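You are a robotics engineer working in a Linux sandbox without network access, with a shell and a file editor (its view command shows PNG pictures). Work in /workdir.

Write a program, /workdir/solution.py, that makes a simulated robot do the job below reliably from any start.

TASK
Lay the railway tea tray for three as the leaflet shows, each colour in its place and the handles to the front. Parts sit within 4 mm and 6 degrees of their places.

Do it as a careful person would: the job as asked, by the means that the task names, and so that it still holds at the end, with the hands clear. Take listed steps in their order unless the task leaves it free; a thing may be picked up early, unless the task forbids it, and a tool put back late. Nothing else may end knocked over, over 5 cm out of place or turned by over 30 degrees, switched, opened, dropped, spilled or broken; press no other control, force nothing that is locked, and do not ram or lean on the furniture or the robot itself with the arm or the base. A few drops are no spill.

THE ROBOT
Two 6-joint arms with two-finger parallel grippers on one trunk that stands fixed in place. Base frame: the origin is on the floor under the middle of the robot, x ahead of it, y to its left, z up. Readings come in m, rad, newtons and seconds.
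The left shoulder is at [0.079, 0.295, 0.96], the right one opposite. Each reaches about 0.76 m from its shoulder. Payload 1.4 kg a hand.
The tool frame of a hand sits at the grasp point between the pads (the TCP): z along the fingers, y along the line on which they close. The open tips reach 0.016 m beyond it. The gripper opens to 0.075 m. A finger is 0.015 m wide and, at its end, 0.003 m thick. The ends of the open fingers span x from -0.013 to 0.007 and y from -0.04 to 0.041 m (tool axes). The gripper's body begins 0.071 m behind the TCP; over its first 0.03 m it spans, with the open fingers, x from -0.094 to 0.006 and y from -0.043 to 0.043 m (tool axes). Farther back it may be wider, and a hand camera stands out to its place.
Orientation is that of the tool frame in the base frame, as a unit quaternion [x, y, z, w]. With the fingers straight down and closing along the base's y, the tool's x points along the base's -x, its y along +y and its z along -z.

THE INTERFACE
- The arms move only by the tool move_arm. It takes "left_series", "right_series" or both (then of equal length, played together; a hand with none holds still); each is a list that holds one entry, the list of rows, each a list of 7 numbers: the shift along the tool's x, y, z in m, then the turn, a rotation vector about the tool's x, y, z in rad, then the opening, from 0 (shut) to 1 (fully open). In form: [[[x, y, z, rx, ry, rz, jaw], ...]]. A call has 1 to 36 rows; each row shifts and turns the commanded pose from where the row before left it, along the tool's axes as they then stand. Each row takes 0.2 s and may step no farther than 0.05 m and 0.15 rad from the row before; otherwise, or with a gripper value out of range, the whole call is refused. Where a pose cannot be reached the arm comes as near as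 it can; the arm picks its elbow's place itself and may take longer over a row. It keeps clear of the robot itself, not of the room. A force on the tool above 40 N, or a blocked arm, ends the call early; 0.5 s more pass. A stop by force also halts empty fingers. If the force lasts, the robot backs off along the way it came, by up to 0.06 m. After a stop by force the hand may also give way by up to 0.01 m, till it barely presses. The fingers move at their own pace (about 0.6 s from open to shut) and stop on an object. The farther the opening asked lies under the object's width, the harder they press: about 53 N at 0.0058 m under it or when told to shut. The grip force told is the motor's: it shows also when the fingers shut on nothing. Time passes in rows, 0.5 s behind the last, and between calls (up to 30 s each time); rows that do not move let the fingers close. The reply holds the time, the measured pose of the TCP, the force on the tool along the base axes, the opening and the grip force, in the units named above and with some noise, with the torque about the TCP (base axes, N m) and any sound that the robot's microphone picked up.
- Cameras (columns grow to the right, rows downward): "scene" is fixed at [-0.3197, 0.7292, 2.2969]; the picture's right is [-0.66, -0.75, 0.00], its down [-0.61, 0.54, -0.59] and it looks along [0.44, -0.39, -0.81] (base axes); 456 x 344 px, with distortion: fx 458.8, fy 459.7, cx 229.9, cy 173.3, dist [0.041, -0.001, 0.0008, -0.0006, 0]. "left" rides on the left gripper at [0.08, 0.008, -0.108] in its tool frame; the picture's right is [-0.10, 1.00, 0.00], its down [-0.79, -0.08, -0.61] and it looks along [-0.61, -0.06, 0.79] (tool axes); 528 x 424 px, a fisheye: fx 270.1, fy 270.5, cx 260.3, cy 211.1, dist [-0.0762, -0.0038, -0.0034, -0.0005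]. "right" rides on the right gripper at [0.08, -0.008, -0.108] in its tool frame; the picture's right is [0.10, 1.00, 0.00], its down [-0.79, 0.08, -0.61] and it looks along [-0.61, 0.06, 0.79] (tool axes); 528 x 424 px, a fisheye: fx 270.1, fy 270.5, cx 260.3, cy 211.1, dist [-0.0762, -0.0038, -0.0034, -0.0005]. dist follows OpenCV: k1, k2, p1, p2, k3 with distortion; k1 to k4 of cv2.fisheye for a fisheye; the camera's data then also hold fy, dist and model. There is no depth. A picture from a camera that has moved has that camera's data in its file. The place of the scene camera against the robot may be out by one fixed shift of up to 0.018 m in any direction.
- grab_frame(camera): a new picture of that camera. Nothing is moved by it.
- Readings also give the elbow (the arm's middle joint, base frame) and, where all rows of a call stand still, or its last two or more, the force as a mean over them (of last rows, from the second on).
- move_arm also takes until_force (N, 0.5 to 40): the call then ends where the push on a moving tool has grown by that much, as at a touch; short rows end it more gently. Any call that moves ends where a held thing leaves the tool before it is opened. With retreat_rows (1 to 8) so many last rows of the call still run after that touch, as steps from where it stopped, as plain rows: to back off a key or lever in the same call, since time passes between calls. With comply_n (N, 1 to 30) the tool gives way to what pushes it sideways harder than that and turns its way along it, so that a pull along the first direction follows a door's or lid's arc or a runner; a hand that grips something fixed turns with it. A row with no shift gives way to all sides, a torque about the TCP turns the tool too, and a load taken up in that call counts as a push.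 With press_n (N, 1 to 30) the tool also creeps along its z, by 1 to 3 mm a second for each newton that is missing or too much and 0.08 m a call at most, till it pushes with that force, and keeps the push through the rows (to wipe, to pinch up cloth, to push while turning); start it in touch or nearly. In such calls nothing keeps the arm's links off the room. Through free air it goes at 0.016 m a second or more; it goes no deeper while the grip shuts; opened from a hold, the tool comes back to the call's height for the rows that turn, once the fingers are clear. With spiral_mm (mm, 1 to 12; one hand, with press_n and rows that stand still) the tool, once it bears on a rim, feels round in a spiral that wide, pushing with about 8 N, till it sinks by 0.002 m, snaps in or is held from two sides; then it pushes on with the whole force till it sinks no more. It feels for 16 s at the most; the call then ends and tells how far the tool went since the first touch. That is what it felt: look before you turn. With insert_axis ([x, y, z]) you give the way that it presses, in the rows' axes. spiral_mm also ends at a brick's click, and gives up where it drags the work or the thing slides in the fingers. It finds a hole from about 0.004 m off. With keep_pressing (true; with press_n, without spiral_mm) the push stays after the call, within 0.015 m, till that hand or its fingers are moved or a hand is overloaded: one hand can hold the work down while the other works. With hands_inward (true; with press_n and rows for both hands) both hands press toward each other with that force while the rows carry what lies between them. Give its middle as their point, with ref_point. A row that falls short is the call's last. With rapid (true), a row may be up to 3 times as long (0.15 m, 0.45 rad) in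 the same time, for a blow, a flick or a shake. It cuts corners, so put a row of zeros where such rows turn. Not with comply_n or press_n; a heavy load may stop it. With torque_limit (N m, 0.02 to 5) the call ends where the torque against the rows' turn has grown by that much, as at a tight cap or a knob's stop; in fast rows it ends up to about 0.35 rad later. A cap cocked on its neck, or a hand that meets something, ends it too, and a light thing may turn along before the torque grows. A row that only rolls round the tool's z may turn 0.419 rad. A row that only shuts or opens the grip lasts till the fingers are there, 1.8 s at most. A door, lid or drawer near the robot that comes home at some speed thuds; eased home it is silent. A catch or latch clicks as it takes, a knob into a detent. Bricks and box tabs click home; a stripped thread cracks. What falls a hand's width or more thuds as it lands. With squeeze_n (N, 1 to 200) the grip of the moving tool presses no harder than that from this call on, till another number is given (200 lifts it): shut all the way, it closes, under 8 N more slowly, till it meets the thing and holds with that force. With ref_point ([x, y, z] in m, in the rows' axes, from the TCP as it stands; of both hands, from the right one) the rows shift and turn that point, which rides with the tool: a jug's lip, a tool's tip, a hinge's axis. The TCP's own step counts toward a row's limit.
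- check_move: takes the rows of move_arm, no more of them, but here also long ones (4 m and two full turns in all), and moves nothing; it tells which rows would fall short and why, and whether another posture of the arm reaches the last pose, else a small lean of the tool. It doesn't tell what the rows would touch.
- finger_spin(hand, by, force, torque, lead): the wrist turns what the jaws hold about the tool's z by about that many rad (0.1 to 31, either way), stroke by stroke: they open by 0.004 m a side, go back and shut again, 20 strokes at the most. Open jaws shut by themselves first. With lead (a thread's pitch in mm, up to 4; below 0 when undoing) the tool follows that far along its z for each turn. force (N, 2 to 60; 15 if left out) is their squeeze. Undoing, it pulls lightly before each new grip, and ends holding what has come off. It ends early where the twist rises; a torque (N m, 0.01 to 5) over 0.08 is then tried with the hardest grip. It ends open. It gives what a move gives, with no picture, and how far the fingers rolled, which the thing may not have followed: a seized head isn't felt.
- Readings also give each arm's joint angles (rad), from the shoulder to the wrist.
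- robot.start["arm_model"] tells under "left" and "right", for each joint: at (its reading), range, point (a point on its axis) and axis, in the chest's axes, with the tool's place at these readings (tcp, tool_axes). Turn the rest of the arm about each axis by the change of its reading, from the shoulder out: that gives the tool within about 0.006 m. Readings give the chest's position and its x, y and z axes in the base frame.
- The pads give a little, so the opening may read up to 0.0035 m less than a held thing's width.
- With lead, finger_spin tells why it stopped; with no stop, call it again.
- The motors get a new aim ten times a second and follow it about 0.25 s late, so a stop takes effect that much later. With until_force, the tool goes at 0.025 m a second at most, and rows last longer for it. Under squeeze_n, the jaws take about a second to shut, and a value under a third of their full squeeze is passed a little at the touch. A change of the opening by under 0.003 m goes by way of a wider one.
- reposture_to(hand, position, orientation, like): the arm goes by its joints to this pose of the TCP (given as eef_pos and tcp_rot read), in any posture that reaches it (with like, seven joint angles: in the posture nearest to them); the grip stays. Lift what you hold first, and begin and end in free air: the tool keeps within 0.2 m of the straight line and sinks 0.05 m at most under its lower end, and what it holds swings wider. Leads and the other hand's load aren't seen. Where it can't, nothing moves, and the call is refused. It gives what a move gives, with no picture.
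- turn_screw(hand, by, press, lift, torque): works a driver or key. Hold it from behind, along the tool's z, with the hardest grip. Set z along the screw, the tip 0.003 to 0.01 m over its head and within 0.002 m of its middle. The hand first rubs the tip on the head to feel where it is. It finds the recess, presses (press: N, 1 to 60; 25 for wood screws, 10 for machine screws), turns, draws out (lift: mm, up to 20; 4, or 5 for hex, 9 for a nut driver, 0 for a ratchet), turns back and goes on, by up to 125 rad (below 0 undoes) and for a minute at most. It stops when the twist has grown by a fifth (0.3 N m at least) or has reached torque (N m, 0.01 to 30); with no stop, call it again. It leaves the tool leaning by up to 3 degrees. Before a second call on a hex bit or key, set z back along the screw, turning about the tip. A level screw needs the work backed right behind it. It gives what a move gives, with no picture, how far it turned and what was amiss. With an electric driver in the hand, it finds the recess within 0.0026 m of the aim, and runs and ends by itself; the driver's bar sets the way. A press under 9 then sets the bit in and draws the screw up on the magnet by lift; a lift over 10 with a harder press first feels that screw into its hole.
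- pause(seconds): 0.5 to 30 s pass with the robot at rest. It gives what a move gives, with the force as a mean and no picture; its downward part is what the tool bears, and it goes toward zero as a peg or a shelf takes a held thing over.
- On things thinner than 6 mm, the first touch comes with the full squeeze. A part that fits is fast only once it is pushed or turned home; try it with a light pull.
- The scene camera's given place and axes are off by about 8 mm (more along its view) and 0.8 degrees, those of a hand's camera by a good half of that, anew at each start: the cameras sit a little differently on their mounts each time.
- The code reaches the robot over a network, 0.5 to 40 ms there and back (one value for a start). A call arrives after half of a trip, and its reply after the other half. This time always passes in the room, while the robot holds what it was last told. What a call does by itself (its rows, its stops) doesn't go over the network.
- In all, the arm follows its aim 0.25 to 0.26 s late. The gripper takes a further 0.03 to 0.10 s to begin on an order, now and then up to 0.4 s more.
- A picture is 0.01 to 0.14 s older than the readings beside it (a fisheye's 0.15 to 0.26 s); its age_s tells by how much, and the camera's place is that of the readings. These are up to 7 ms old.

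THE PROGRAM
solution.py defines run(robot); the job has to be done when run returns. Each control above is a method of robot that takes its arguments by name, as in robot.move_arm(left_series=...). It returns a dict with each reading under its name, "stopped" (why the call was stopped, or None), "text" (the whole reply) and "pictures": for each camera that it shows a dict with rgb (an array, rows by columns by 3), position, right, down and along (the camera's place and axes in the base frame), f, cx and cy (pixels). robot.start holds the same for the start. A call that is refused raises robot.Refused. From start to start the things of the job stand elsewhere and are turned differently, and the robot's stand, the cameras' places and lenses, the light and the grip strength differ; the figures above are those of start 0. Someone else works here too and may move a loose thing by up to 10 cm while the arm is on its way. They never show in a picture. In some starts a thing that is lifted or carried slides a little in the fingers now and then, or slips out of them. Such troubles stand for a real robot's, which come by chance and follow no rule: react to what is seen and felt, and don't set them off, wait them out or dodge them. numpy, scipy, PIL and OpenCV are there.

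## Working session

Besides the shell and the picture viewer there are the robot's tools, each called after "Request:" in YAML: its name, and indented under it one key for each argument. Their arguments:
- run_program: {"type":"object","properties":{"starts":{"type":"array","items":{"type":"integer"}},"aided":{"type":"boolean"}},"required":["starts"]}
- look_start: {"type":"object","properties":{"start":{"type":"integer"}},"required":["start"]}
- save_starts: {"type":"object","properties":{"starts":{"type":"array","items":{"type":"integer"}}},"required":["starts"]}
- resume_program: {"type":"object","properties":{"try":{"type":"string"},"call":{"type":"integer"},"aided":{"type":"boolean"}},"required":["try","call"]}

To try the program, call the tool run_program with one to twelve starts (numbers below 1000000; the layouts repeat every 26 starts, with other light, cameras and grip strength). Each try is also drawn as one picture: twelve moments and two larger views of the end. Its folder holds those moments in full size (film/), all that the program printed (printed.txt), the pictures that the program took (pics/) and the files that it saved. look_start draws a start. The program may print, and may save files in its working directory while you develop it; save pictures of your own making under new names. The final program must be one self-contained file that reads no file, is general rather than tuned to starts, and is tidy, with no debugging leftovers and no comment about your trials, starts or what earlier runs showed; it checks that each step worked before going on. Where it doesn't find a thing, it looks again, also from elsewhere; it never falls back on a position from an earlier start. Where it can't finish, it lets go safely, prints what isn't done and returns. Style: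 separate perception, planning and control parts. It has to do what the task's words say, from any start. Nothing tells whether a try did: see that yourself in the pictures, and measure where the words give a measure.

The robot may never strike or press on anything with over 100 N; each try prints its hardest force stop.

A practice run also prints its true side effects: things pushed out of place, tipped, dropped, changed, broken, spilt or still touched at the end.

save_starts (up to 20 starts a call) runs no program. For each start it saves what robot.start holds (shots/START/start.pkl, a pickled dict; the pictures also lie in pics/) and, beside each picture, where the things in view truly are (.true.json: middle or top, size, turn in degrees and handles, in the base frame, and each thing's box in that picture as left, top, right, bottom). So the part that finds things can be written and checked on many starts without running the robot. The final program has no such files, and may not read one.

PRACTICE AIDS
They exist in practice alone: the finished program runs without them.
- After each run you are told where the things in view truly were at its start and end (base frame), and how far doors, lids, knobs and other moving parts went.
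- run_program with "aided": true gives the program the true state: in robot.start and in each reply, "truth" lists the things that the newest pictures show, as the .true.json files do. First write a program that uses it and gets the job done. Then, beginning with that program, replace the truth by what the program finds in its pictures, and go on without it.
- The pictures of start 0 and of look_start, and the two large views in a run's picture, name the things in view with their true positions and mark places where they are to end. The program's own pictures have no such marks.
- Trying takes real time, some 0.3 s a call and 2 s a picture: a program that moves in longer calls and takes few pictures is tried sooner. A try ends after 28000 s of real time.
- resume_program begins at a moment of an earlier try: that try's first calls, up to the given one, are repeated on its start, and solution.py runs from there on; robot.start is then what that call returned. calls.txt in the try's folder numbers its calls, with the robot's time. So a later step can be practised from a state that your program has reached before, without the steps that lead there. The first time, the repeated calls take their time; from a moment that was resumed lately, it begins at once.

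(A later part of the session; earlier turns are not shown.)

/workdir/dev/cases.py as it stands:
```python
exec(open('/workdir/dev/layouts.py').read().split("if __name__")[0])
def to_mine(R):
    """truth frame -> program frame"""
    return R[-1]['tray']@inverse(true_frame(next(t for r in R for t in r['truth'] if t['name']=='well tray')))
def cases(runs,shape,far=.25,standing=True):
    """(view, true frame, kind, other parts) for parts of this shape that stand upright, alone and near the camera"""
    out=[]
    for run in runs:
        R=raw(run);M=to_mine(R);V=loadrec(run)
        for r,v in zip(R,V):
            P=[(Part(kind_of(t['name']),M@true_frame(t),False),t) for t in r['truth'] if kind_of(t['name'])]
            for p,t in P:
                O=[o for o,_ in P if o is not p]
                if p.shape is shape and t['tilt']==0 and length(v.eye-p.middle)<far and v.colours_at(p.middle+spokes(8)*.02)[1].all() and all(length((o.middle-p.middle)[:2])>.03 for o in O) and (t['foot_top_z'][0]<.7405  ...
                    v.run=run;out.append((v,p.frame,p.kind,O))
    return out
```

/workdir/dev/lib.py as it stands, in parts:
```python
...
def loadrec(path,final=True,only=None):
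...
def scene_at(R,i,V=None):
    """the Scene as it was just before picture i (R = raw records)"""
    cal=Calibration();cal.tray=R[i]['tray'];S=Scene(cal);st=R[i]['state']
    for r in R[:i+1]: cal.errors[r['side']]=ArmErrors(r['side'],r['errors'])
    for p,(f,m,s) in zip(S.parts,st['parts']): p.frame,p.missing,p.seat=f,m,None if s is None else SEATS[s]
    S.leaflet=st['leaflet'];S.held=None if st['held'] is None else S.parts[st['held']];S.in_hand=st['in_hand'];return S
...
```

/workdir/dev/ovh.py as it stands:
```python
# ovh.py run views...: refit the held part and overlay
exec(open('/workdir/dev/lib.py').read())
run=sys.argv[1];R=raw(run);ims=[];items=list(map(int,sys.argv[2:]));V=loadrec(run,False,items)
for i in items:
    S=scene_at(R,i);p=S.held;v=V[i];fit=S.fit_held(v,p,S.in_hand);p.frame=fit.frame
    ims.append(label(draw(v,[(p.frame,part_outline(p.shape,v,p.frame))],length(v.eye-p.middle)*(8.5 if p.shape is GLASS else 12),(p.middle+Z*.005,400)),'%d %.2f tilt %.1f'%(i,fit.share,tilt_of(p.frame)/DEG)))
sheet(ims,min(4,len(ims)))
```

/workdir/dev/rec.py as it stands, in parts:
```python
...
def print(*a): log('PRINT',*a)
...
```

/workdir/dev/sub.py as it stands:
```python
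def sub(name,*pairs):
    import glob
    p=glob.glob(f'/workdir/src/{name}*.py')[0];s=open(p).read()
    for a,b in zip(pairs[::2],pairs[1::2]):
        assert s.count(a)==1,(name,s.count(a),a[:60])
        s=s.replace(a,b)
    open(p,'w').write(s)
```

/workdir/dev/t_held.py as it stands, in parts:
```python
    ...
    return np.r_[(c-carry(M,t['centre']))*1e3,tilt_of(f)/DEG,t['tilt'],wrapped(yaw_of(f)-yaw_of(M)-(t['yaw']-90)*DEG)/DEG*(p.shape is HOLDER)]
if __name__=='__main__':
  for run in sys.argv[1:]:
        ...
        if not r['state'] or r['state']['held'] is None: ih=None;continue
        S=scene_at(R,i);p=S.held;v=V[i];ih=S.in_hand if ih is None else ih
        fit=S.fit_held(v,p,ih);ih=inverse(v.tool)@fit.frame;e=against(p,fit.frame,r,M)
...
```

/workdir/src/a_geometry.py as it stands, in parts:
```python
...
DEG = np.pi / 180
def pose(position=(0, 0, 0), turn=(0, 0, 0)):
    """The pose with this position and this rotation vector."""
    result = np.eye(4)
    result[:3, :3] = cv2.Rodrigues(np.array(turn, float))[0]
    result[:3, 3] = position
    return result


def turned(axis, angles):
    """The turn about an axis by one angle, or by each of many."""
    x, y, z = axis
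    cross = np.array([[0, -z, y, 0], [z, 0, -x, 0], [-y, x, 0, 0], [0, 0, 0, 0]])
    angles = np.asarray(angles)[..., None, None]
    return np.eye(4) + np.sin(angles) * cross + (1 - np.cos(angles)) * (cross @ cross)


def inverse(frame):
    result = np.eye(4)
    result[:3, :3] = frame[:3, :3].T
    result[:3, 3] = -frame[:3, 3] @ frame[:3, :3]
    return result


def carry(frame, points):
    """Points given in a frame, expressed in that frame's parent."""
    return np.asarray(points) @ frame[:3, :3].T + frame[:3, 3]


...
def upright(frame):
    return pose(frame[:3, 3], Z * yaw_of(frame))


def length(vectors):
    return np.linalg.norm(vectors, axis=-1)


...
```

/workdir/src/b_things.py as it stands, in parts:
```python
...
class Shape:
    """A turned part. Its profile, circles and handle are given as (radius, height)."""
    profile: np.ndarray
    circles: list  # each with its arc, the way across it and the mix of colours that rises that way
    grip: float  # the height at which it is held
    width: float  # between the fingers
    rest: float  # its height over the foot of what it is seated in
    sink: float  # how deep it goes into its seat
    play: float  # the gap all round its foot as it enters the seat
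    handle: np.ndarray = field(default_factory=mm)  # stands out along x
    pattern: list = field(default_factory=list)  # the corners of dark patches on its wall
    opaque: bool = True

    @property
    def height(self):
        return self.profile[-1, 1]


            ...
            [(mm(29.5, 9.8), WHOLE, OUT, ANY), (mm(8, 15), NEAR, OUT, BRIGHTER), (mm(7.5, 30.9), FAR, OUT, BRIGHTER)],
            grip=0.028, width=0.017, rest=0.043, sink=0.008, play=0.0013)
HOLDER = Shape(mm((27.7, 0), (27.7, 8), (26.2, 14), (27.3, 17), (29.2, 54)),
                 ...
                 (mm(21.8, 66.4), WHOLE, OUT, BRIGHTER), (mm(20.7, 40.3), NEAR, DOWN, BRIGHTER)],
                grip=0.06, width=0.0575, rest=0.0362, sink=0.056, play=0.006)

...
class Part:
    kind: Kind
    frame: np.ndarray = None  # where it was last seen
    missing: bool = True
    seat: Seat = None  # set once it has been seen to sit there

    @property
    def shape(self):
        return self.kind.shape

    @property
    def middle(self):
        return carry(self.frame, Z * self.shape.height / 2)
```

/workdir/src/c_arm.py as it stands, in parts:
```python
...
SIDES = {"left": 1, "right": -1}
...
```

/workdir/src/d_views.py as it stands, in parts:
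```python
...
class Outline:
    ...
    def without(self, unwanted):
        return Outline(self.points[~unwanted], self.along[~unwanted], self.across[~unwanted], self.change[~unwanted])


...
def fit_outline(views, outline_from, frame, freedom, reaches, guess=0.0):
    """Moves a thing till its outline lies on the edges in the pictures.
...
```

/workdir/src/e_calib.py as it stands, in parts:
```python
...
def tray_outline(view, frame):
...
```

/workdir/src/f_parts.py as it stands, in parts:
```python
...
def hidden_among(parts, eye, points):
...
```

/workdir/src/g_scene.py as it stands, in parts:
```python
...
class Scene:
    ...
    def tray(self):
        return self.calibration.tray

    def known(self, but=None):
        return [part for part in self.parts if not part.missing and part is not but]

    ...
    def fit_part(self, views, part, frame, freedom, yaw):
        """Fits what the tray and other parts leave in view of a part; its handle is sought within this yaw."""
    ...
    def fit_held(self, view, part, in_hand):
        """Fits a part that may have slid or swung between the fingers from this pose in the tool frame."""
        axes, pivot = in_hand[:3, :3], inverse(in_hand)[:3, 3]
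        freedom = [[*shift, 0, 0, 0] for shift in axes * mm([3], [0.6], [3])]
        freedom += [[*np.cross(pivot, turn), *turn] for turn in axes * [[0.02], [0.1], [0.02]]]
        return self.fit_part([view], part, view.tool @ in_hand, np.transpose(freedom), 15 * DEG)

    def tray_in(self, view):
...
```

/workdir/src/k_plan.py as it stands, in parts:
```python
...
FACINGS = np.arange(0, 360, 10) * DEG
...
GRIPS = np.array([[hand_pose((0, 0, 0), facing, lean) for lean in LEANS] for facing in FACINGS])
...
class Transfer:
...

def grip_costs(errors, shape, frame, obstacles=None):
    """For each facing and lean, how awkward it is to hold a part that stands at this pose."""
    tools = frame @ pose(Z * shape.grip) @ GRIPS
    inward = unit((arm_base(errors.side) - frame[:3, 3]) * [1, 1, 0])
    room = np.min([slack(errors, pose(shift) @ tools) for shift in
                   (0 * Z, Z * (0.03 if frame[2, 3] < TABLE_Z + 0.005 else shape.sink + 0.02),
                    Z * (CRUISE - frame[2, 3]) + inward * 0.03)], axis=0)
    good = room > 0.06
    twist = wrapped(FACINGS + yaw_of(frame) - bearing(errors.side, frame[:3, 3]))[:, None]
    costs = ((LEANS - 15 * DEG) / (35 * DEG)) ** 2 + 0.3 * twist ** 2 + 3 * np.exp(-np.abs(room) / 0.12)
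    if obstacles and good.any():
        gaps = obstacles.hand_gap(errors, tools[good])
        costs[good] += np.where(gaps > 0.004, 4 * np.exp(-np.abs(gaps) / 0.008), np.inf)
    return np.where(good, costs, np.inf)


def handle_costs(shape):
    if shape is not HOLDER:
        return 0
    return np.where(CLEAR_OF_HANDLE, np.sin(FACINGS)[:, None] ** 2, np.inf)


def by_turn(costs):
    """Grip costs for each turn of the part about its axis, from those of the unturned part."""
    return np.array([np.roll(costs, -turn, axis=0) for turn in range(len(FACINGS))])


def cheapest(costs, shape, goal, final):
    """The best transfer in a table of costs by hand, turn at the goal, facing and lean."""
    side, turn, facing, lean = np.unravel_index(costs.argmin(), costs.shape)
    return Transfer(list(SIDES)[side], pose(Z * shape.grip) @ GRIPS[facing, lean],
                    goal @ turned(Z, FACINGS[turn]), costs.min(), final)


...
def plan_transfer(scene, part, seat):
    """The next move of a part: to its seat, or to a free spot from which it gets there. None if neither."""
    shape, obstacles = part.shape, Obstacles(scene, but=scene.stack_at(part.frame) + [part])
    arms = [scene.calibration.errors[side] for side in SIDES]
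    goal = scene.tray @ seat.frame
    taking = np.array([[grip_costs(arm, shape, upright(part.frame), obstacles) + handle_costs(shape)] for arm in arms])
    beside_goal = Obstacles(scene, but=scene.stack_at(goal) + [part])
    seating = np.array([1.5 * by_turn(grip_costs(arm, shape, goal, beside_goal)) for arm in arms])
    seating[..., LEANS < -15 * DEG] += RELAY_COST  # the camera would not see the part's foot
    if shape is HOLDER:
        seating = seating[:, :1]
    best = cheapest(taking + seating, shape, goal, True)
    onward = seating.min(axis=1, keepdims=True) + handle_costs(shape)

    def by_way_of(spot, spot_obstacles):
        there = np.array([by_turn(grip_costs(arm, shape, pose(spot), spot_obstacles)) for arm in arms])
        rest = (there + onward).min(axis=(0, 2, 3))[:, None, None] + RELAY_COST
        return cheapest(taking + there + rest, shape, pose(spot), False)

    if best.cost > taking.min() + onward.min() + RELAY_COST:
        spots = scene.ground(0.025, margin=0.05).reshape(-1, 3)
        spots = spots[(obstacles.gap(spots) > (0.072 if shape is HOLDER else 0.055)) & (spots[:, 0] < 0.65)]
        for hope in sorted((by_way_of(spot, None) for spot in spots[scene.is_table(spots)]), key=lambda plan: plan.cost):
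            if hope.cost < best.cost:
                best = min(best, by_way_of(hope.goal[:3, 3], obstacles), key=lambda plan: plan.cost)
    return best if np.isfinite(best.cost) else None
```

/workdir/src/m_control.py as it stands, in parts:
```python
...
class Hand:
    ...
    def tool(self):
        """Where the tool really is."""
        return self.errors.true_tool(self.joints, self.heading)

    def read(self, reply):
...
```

```bash
cd /workdir && python - <<'E'
exec(open('dev/sub.py').read())
sub('g_','''        return self.fit_part([view], part, view.tool @ in_hand, np.transpose(freedom), 15 * DEG)
''','''        best = None
        for scale in (0.25, 1, 3):
            if best is None or best.share < 0.7:
                fit = self.fit_part([view], part, view.tool @ in_hand, scale * np.transpose(freedom), 15 * DEG)
                best = fit if best is None or fit.share > best.share + 0.05 * (1 + scale) else best
        return best
''')
s=open('dev/t_held.py').read()
s=s.replace("ih=S.in_hand if ih is None else ih","ih=centred(inverse(v.tool)@upright(p.frame)) if ih is None else ih")
s=s.replace("if __name__","""def centred(in_hand):
    result = pose(turn=np.cross(in_hand[:3, 2], in_hand[:3, 2] * [1, 0, 1])) @ in_hand
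    result[1, 3] = 0
    return result
if __name__""")
open('dev/t_held.py','w').write(s)
E
time python dev/t_held.py runs/010_start6 runs/011_start22 runs/011_start10
```

```text
_start6 39 lid [ 0.76  2.56  1.6   0.32  0.   -0.    0.92]
_start6 115 glass [-2.61  0.16  1.75  1.53  1.   -0.    0.9 ]
_start6 154 glass [-1.39  0.44  3.81  2.7   2.   -0.    0.93]
_start6 156 glass [-1.45 -2.89 -1.88  1.    1.   -0.    0.74]
_start6 310 green infuser [-0.35  2.03 -2.59  1.68  2.    0.    0.64]
_start6 312 green infuser [-0.32  1.59 -3.05  3.3   3.    0.    0.63]
_start6 314 green infuser [-1.66  6.16 -1.96  2.52  4.    0.    0.44]
_start6 315 green infuser [-0.45  4.64  1.27  1.84  2.    0.    0.8 ]
_start6 316 green infuser [-0.9   5.5  -2.89  1.32  1.    0.    0.62]
_start6 317 green infuser [-0.86  4.    1.02  1.55  2.    0.    0.78]
_start6 318 green infuser [-1.22  4.66 -0.69  0.76  2.    0.    0.58]
_start6 319 green infuser [-0.73  4.24  0.83  1.55  1.    0.    0.81]
_start6 320 green infuser [-2.05  5.08 -0.61  1.61  1.    0.    0.61]
   pot 5 [-0.66 -1.07  0.88  0.26  0.    0.8 ] [0.6  0.89 0.62 0.38 0.   0.04]
   lid 5 [ 0.47  0.68  0.57 -0.32  0.    0.92] [0.61 1.1  0.72 0.55 0.   0.03]
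   holder 30 [-0.01 -0.16  0.63  0.13 -0.03  0.68] [0.74 0.65 0.87 0.64 0.34 0.08]
   glass 24 [-1.02  0.03  0.69  0.18  0.    0.8 ] [0.81 1.22 1.17 0.82 0.   0.09]
   infuser 22 [-0.02  2.6  -0.36  0.02  0.    0.73] [0.98 1.7  1.35 0.54 0.   0.1 ]
   pot 5 [-0.82 -0.54  1.13  0.08  0.    0.84] [0.48 0.58 0.75 0.23 0.   0.05]
   lid 5 [ 0.72  1.41 -0.38  0.42  0.    0.71] [0.6  0.67 0.42 0.35 0.   0.07]
   holder 19 [-0.09 -0.26  0.23  0.15 -0.02  0.73] [0.79 0.77 0.82 0.24 0.3  0.07]
   glass 15 [-0.77 -0.09  0.31  0.16  0.    0.86] [0.73 1.36 0.88 0.41 0.   0.07]
   infuser 21 [-0.55 -0.1  -0.2  -0.06  0.    0.8 ] [0.67 0.59 0.67 0.31 0.   0.05]
start10 25 sugar pot [-3.24 -1.42  0.13  0.19  0.   -0.    0.88]
start10 26 sugar pot [-2.57 -1.68  1.3   1.7   2.   -0.    0.83]
start10 27 sugar pot [-2.6  -2.61  1.61  3.66  4.   -0.    0.65]
start10 28 sugar pot [-2.9  -2.51  2.3   7.84  8.   -0.    0.83]
start10 29 sugar pot [-2.76 -2.9   1.85  2.76  3.   -0.    0.75]
start10 44 silver holder [-4.34 -1.01  1.48  0.33  0.   -0.08  0.85]
start10 90 copper holder [-1.09 -3.36  0.03  1.57  2.    0.65  0.79]
start10 98 copper holder [-1.85 -2.48  0.5   1.13  1.    0.41  0.63]
   pot 5 [-2.81 -2.22  1.44 -0.17  0.    0.79] [0.24 0.57 0.73 0.19 0.   0.08]
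   lid 5 [ 0.97  0.19  0.62 -0.67  0.    0.75] [0.58 0.65 1.39 1.08 0.   0.03]
   holder 38 [-0.86 -0.19  0.6  -0.11  0.17  0.78] [0.96 1.34 0.72 0.45 0.38 0.05]
   glass 10 [-1.07  0.33  1.12  0.32  0.    0.79] [0.84 0.72 0.66 0.75 0.   0.1 ]
   infuser 10 [-0.96  0.84  0.17  0.29  0.    0.79] [0.47 0.43 0.67 0.14 0.   0.06]
real	0m30.690s
user	0m29.787s
sys	0m2.124s
```

```bash
cd /workdir && python dev/ovh.py runs/010_start6 312 314 315 319 && grep -n "v31[0-9]\]" runs/010_start6/log.txt | cut -c1-150; grep -n "v2[5-9]\]" runs/011_start10/log.txt | cut -c1-150
```

```text
276:[1322 #874 v310] held [39.9  0.2 43.8] change [-4.3  6.5  0.6] axis [-0.7 -1.6] share 0.72
277:[1322 #874 v310] seen [ 7.7  0.4 11.6]
278:[1326 #876 v311] held [40.2 -0.  43.4] change [-0.4  0.3  0.1] axis [1.9 0.2] share 0.72
279:[1326 #876 v311] tray [-0.1  0.6  0.3]
280:[1327 #877 v311] hover [ 0.2  1.3 -1.9]
281:[1330 #880 v311] settled [-0.1  1.4  0.1]
282:[1334 #881 v311] down [11.2 -7.4 11.2] [-1.2  1.1  5.9]
283:[1335 #882 v311] home [11.6 -4.8  9.9] [-3.2  0.8  7.8]
284:[1335 #883 v312] held [45.8 -0.1 37.3] change [-4.3  7.1  0.5] axis [ 0.7 -3.9] share 0.71
285:[1335 #883 v312] seen [ 7.4  2.3 10.4]
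286:[1338 #885 v313] held [41.3  0.  41.8] change [ 3.4 -5.4  0. ] axis [0.8 3. ] share 0.80
287:[1338 #885 v313] tray [-0.5  0.8  0.3]
288:[1340 #886 v313] hover [ 2.7 -1.6 -0.6]
289:[1341 #887 v313] settled [-0.2  0.8  0.8]
290:[1344 #888 v313] down [12.2 -8.2 11.2] [-1.   1.5  5.3]
291:[1346 #889 v313] home [13.6 -6.1 10.3] [-2.   1.1  7.2]
292:[1346 #890 v314] held [46.3 -0.1 36. ] change [-4.   6.6  0.4] axis [ 0.4 -3.9] share 0.79
293:[1346 #890 v314] seen [ 9.6  0.5 10.7]
294:[1349 #892 v315] held [42.5 -0.2 40.1] change [ 2.8 -4.8  0.1] axis [1.9 0.7] share 0.72
295:[1349 #892 v315] tray [-0.2  1.5  0.3]
296:[1351 #893 v315] hover [-1.6  0.3 -4.6]
297:[1358 #901 v315] settled [-1.5 -2.1 -1.8]
298:[1361 #902 v315] down [ 7.5 -6.6 12.3] [-1.5  1.2  6. ]
299:[1362 #903 v315] home [ 9.9 -8.3 12. ] [-4.3  2.7  9.7]
300:[1362 #904 v316] held [47.9  0.  34.4] change [-3.8  6.9 -0.8] axis [-0.1 -1.2] share 0.78
301:[1362 #904 v316] seen [ 6.1 -1.4 11.2]
302:[1366 #906 v317] held [43.8 -0.3 36.7] change [ 2.  -3.9  1.8] axis [0.1 2.8] share 0.72
303:[1366 #906 v317] tray [-0.8  1.  -0.2]
304:[1368 #907 v317] hover [-3.   1.4 -4.1]
305:[1370 #909 v317] settled [0.5 1.3 0.4]
306:[1373 #910 v317] down [ 4.6 -1.8  3.9] [-0.5  1.3  4.1]
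307:[1374 #911 v317] home [ 4.  -2.3  3.6] [-2.1  1.6  3.6]
308:[1374 #912 v318] held [47.9 -0.3 34. ] change [-2.3  4.  -1.5] axis [ 0.5 -1.7] share 0.80
309:[1374 #912 v318] seen [1.7 1.7 2.1]
310:[1378 #914 v319] held [43.7 -0.2 36.5] change [ 2.4 -3.8  1.8] axis [-0.8  3.3] share 0.71
311:[1378 #914 v319] tray [-0.5  1.5  0.2]
312:[1379 #915 v319] hover [-1.9 -0.5 -1.4]
313:[1379 #915 v319] settled [-1.9 -0.5 -1.4]
314:[1383 #916 v319] down [ 3.5 -2.1  4.1] [-1.1  1.6  3.6]
315:[1384 #917 v319] home [ 2.7 -1.6  3. ] [-2.3  1.3  4.4]
5:[ 101 #62 v25] held [27.5  0.  25.7] change [-0.6  0.   0.4] axis [-2.4 -0.3] share 0.86
6:[ 104 #64 v26] held [27.3 -0.  25.8] change [ 0.1 -0.   0.1] axis [-0.7 -0.5] share 0.92
7:[ 108 #66 v27] held [27.5  0.  26. ] change [-0.   0.1 -0.3] axis [1.5 0.6] share 0.84
8:[ 110 #68 v28] held [27.3 -0.1 26. ] change [ 0.2 -0.   0.1] axis [4.4 3.2] share 0.86
9:[ 111 #69 v28] tray [-1.5 -1.   1.4] hover [-3.3 -1.7 -5.8]
10:[ 123 #78 v28] settled [-3.3 -2.2 -5.5] down [-1.2 -0.9  1. ] [ 3.9  1.8 -0.4]
11:[ 123 #79 v29] held [27.8 -0.1 25.5] change [-0.5 -0.4  0.1] axis [0.5 0.3] share 0.88
12:[ 123 #79 v29] seen [-1.8 -1.3  1. ] high 1.3
```

View /workdir/view/a.png

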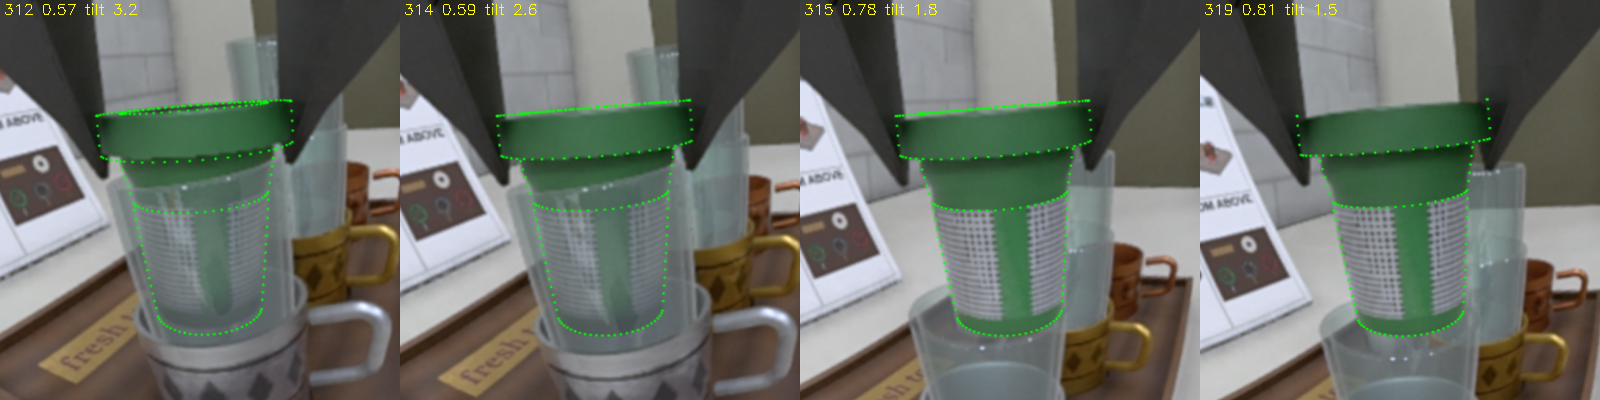

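```bash
cd /workdir && awk '/===== glass \(left/,0' runs/011_start22/log.txt | grep -v "held\|aim" | cut -c1-150; cat dev/cases.py
```

```text
[ 327 #233 v76] ===== glass (left well) left lean 30 cost 1.4 True [367.1 294.1] [490.7 -59.8]
[ 343 #244 v79] opening 54.1 [ 0.5 -0.2 -1.2]
[ 353 #252 v83] tray [-0.4  0.   0.3] hover [-1.7  0.7 -4.3]
[ 361 #257 v83] settled [-0.9  0.9 -0.4] down [ 0.2  0.7 -0.2] [-6.5  6.3  0.2]
[ 361 #258 v84] seen [-0.8  1.7  0.2] high 0.7
[ 364 #261 v85] confirm [-1.3  0.8  2.3] [  0.4  -0.3 140.1] share 0.64
[ 365 #262 v85] ===== glass (middle well) right lean 38 cost 2.5 True [441.9 156.9] [ 490.3 -151.8]
[ 390 #274 v88] opening 54.5 [ 0.  -0.1  2.4]
[ 399 #282 v92] tray [0.1 1.3 0. ] hover [-3.7 -1.3 -3.7]
[ 407 #287 v92] settled [-0.2  0.1  0.3] down [-1.3 -1.5  0.3] [-1.1 -0.2  2.6]
[ 407 #288 v93] seen [-2.7 -2.3  0. ] high 0.6
[ 410 #291 v94] confirm [-2.8 -2.1  1.9] [ -0.8  -0.8 149.8] share 0.63
[ 412 #292 v94] ===== glass (right well) right lean 46 cost 2.8 True [ 637.  -521.9] [ 489.8 -243.8]
[ 426 #303 v97] opening 54.1 [ 0.9 -0.4  0.2]
[ 436 #311 v101] tray [-0.1 -0.3  0.4] hover [-2.6 -1.2 -4.3]
[ 442 #315 v101] settled [-0.2  0.5  0.7] down [-1.1  0.6 -0.1] [-0.7 -0.4  2.3]
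[ 442 #316 v102] seen [-0.7  0.7 -0.3] high -0.0
[ 445 #319 v103] confirm [-1.4 -0.9 -1.2] [   0.7    0.  -109.8] share 0.77
[ 447 #320 v103] ===== green infuser (left well) right lean 30 cost 1.3 True [461.6  79.7] [490.7 -59.8]
[ 462 #333 v106] opening 57.2 [-0.8  0.1 -0.1]
[ 470 #341 v110] tray [-0.7  0.7  0.5] hover [ 1.1 -0.8 -0.5]
[ 473 #342 v110] settled [ 1.1 -0.8 -0.5] down [6.3 2.7 8.8] [ 0.4 -0.1  5.4]
[ 474 #343 v110] home [6.4 2.8 8. ] [-0.4  0.   7. ]
[ 474 #344 v111] seen [5.7 1.8 8.3] high 8.7
[ 480 #347 v112] tray [-0.4  0.6  0.6] hover [-0.6 -2.  -3. ]
[ 485 #350 v112] settled [1.8 0.4 1. ] down [-0.6  0.1  0.9] [0.  0.8 0.9]
[ 485 #351 v113] seen [-1.9 -1.1  1.4] high 1.5
[ 488 #354 v114] confirm [-0.8 -0.6  0.2] [  -0.4    0.3 -170.1] share 0.84
[ 490 #355 v114] ===== black infuser (middle well) right lean 30 cost 1.6 True [ 617.7 -396. ] [ 490.3 -151.8]
[ 505 #368 v117] opening 57.4 [-1.6  0.2 -4.2]
[ 514 #376 v121] tray [-0.5  0.9  0.1] hover [-1.  -0.1 -2.3]
[ 522 #382 v121] settled [-0.7 -0.3 -0.2] down [ 0.4 -0.8  1. ] [-0.4  0.7  0.4]
[ 522 #383 v122] seen [-0.3 -1.3  1.3] high 1.4
[ 525 #386 v123] confirm [-0.9 -1.   0.1] [  -0.5   -0.1 -130.2] share 0.84
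[ 526 #387 v123] ===== red infuser (right well) left lean 30 cost 3.5 False [616.  255.2] [346.7 -61.1]
[ 546 #398 v126] opening 57.2 [-0.3  0.3 -2.7]
[ 562 #409 v130] ===== red infuser (right well) right lean 20 cost 0.7 True [344.8 -61.6] [ 489.8 -243.8]
[ 582 #420 v133] opening 57.4 [-0.9  0.4 -1.1]
[ 590 #428 v137] tray [-0.1  0.5  0.2] hover [-0.8 -0.3 -4.2]
[ 596 #431 v137] settled [-0.   0.6  1.2] down [-0.8 -0.2  0.4] [ 0.3 -0.8  0.1]
[ 596 #432 v138] seen [-1.8 -1.3  1.1] high 1.2
[ 599 #435 v139] confirm [-1.6 -0.   0.5] [  0.1  -0.1 129.8] share 0.90
[ 604 #437 v139] END cpu 21
exec(open('/workdir/dev/layouts.py').read().split("if __name__")[0])
def to_mine(R):
    """truth frame -> program frame"""
    return R[-1]['tray']@inverse(true_frame(next(t for r in R for t in r['truth'] if t['name']=='well tray')))
def cases(runs,shape,far=.25,standing=True):
    """(view, true frame, kind, other parts) for parts of this shape that stand upright, alone and near the camera"""
    out=[]
    for run in runs:
        R=raw(run);M=to_mine(R);V=loadrec(run)
        for r,v in zip(R,V):
            P=[(Part(kind_of(t['name']),M@true_frame(t),False),t) for t in r['truth'] if kind_of(t['name'])]
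            for p,t in P:
                O=[o for o,_ in P if o is not p]
                if p.shape is shape and t['tilt']==0 and length(v.eye-p.middle)<far and v.colours_at(p.middle+spokes(8)*.02)[1].all() and all(length((o.middle-p.middle)[:2])>.03 for o in O) and (t['foot_top_z'][0]<.7405 or not standing):
                    v.run=run;out.append((v,p.frame,p.kind,O))
    return out
```

```bash
cd /workdir && python - <<'E'
exec(open('dev/sub.py').read())
sub('b_','''    handle: np.ndarray = field(default_factory=mm)  # stands out along x
''','''    pinch: float = 0.0  # how far beyond the TCP it is held, to keep the fingertips off what is below
    handle: np.ndarray = field(default_factory=mm)  # stands out along x
''',
'grip=0.028, width=0.017, rest=0.043, sink=0.008, play=0.0013)','grip=0.024, width=0.017, rest=0.044, sink=0.008, play=0.0013, pinch=0.008)',
'grip=0.06, width=0.0575, rest=0.0362, sink=0.056, play=0.006)','grip=0.061, width=0.0575, rest=0.0362, sink=0.056, play=0.006, pinch=0.008)')
sub('k_','''def grip_costs(errors, shape, frame, obstacles=None):
    """For each facing and lean, how awkward it is to hold a part that stands at this pose."""
    tools = frame @ pose(Z * shape.grip) @ GRIPS
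''','''def grips_on(shape):
    """For each facing and lean, the tool's pose in the frame of a part that it holds."""
    return pose(Z * shape.grip) @ GRIPS @ pose(-Z * shape.pinch)


def grip_costs(errors, shape, frame, obstacles=None):
    """For each facing and lean, how awkward it is to hold a part that stands at this pose."""
    tools = frame @ grips_on(shape)
''','''    return Transfer(list(SIDES)[side], pose(Z * shape.grip) @ GRIPS[facing, lean],
                    goal @ turned(Z, FACINGS[turn]), costs.min(), final)
''','''    return Transfer(list(SIDES)[side], grips_on(shape)[facing, lean], goal @ turned(Z, FACINGS[turn]),
                    costs.min(), final)
''','''    taking = np.array([[grip_costs(arm, shape, upright(part.frame), obstacles) + handle_costs(shape)] for arm in arms])
''','''    taking = np.array([[grip_costs(arm, shape, upright(part.frame), obstacles) + handle_costs(shape)
                        + failure_costs(arm.side, part)] for arm in arms])
''','''def by_turn(costs):''','''def failure_costs(side, part):
    """A cost on grips like those with which this hand has had no luck."""
    tools = upright(part.frame) @ grips_on(part.shape)
    return sum(2 * np.exp(-((tools - tool) ** 2).sum(axis=(-2, -1)) / 0.15) for name, tool in part.failures if name == side)


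def by_turn(costs):''')
sub('b_','''    seat: Seat = None  # set once it has been seen to sit there
''','''    seat: Seat = None  # set once it has been seen to sit there
    failures: list = field(default_factory=list)  # hands and tool poses with which moving it went wrong
''')
E
python - <<'E'
import sys
sys.argv=['x']
exec(open('/workdir/dev/cases.py').read())
# thresholds: tray share in survey and in working views, with the new share
for run in ['runs/010_start6','runs/011_start22','runs/011_start10','runs/011_start4']:
    R=raw('/workdir/'+run);V=loadrec('/workdir/'+run);a=[];b=[]
    for i,(r,v) in enumerate(zip(R,V)):
        if i<22:
            f=fit_outline([v],tray_outline,R[-1]['tray'],np.diag([.02]*3+[.06]*3),(6,3,2,2));a.append((int(f.matched),round(float(f.share),2)))
        elif i%3==0:
            S=scene_at(R,i)
            if S.held: S.held.frame=v.tool@S.in_hand
            parts=[p for p in S.known() if p.shape.opaque]
            def of(_,frame):
                o=tray_outline(v,frame);return o.without(hidden_among(parts,v.eye,carry(frame,o.points)))
            f=fit_outline([v],of,S.tray,np.diag([.0015]*3+[.004]*3),(6,4,2,2));g=fit_outline([v],of,S.tray@pose((.03,.02,0),Z*.1),np.diag([.0015]*3+[.004]*3),(6,4,2,2))
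            if length((v.tool-S.tray)[:2,3])<.12: b.append((f.shown,f.share,g.share))
    print(run,a);b=np.array(b);print(np.percentile(b,[0,10,50,90,100],axis=0).T)
E
```

```text
runs/010_start6 [(90, 0.98), (95, 0.88), (262, 0.97), (175, 0.98), (235, 1.0), (255, 0.96), (179, 0.96), (96, 0.97), (15, 1.0), (265, 0.98), (190, 0.98), (230, 0.98), (235, 0.91), (156, 0.8), (94, 0.82), (21, 1.0), (244, 0.96), (175, 0.99), (267, 0.99), (207, 0.81), (170, 0.93), (257, 0.95)]
[[ 66.   112.   144.   190.   191.  ]
 [  0.57   0.6    0.74   0.89   0.98]
 [  0.02   0.04   0.06   0.12   0.2 ]]
runs/011_start22 [(15, 0.75), (216, 0.97), (262, 0.96), (81, 0.96), (224, 0.97), (255, 0.96), (236, 0.95), (95, 0.94), (3, 1.0), (204, 0.98), (212, 0.99), (236, 0.97), (242, 0.97), (170, 0.95), (170, 0.89), (139, 0.96), (246, 0.95), (252, 0.94), (238, 0.99), (206, 0.8), (191, 0.95), (255, 0.96)]
[[ 87.    93.   139.   169.8  179.  ]
 [  0.6    0.63   0.78   0.92   0.94]
 [  0.03   0.05   0.07   0.1    0.16]]
runs/011_start10 [(160, 0.95), (72, 0.85), (180, 0.91), (201, 0.96), (181, 0.95), (254, 0.94), (220, 0.88), (202, 0.9), (110, 0.95), (253, 0.94), (188, 0.95), (176, 0.98), (264, 0.97), (248, 0.91), (158, 0.88), (35, 0.86), (242, 0.95), (218, 0.92), (225, 0.91), (221, 0.85), (245, 0.94), (230, 0.94)]
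[[ 61.    86.2  132.   177.2  201.  ]
 [  0.54   0.66   0.74   0.88   0.95]
 [  0.03   0.06   0.14   0.23   0.34]]
runs/011_start4 [(0, 0.0), (77, 0.85), (222, 0.96), (209, 0.96), (257, 0.96), (183, 0.93), (15, 0.83), (0, 0.0), (0, 0.0), (218, 0.81), (173, 0.79), (232, 0.9), (154, 0.78), (84, 0.96), (20, 0.91), (9, 1.0), (242, 0.93), (179, 0.97), (255, 0.94), (217, 0.82), (159, 0.82), (246, 0.92)]
[[189.   190.8  195.5  200.9  203.  ]
 [  0.68   0.68   0.7    0.77   0.79]
 [  0.02   0.02   0.03   0.03   0.03]]
```

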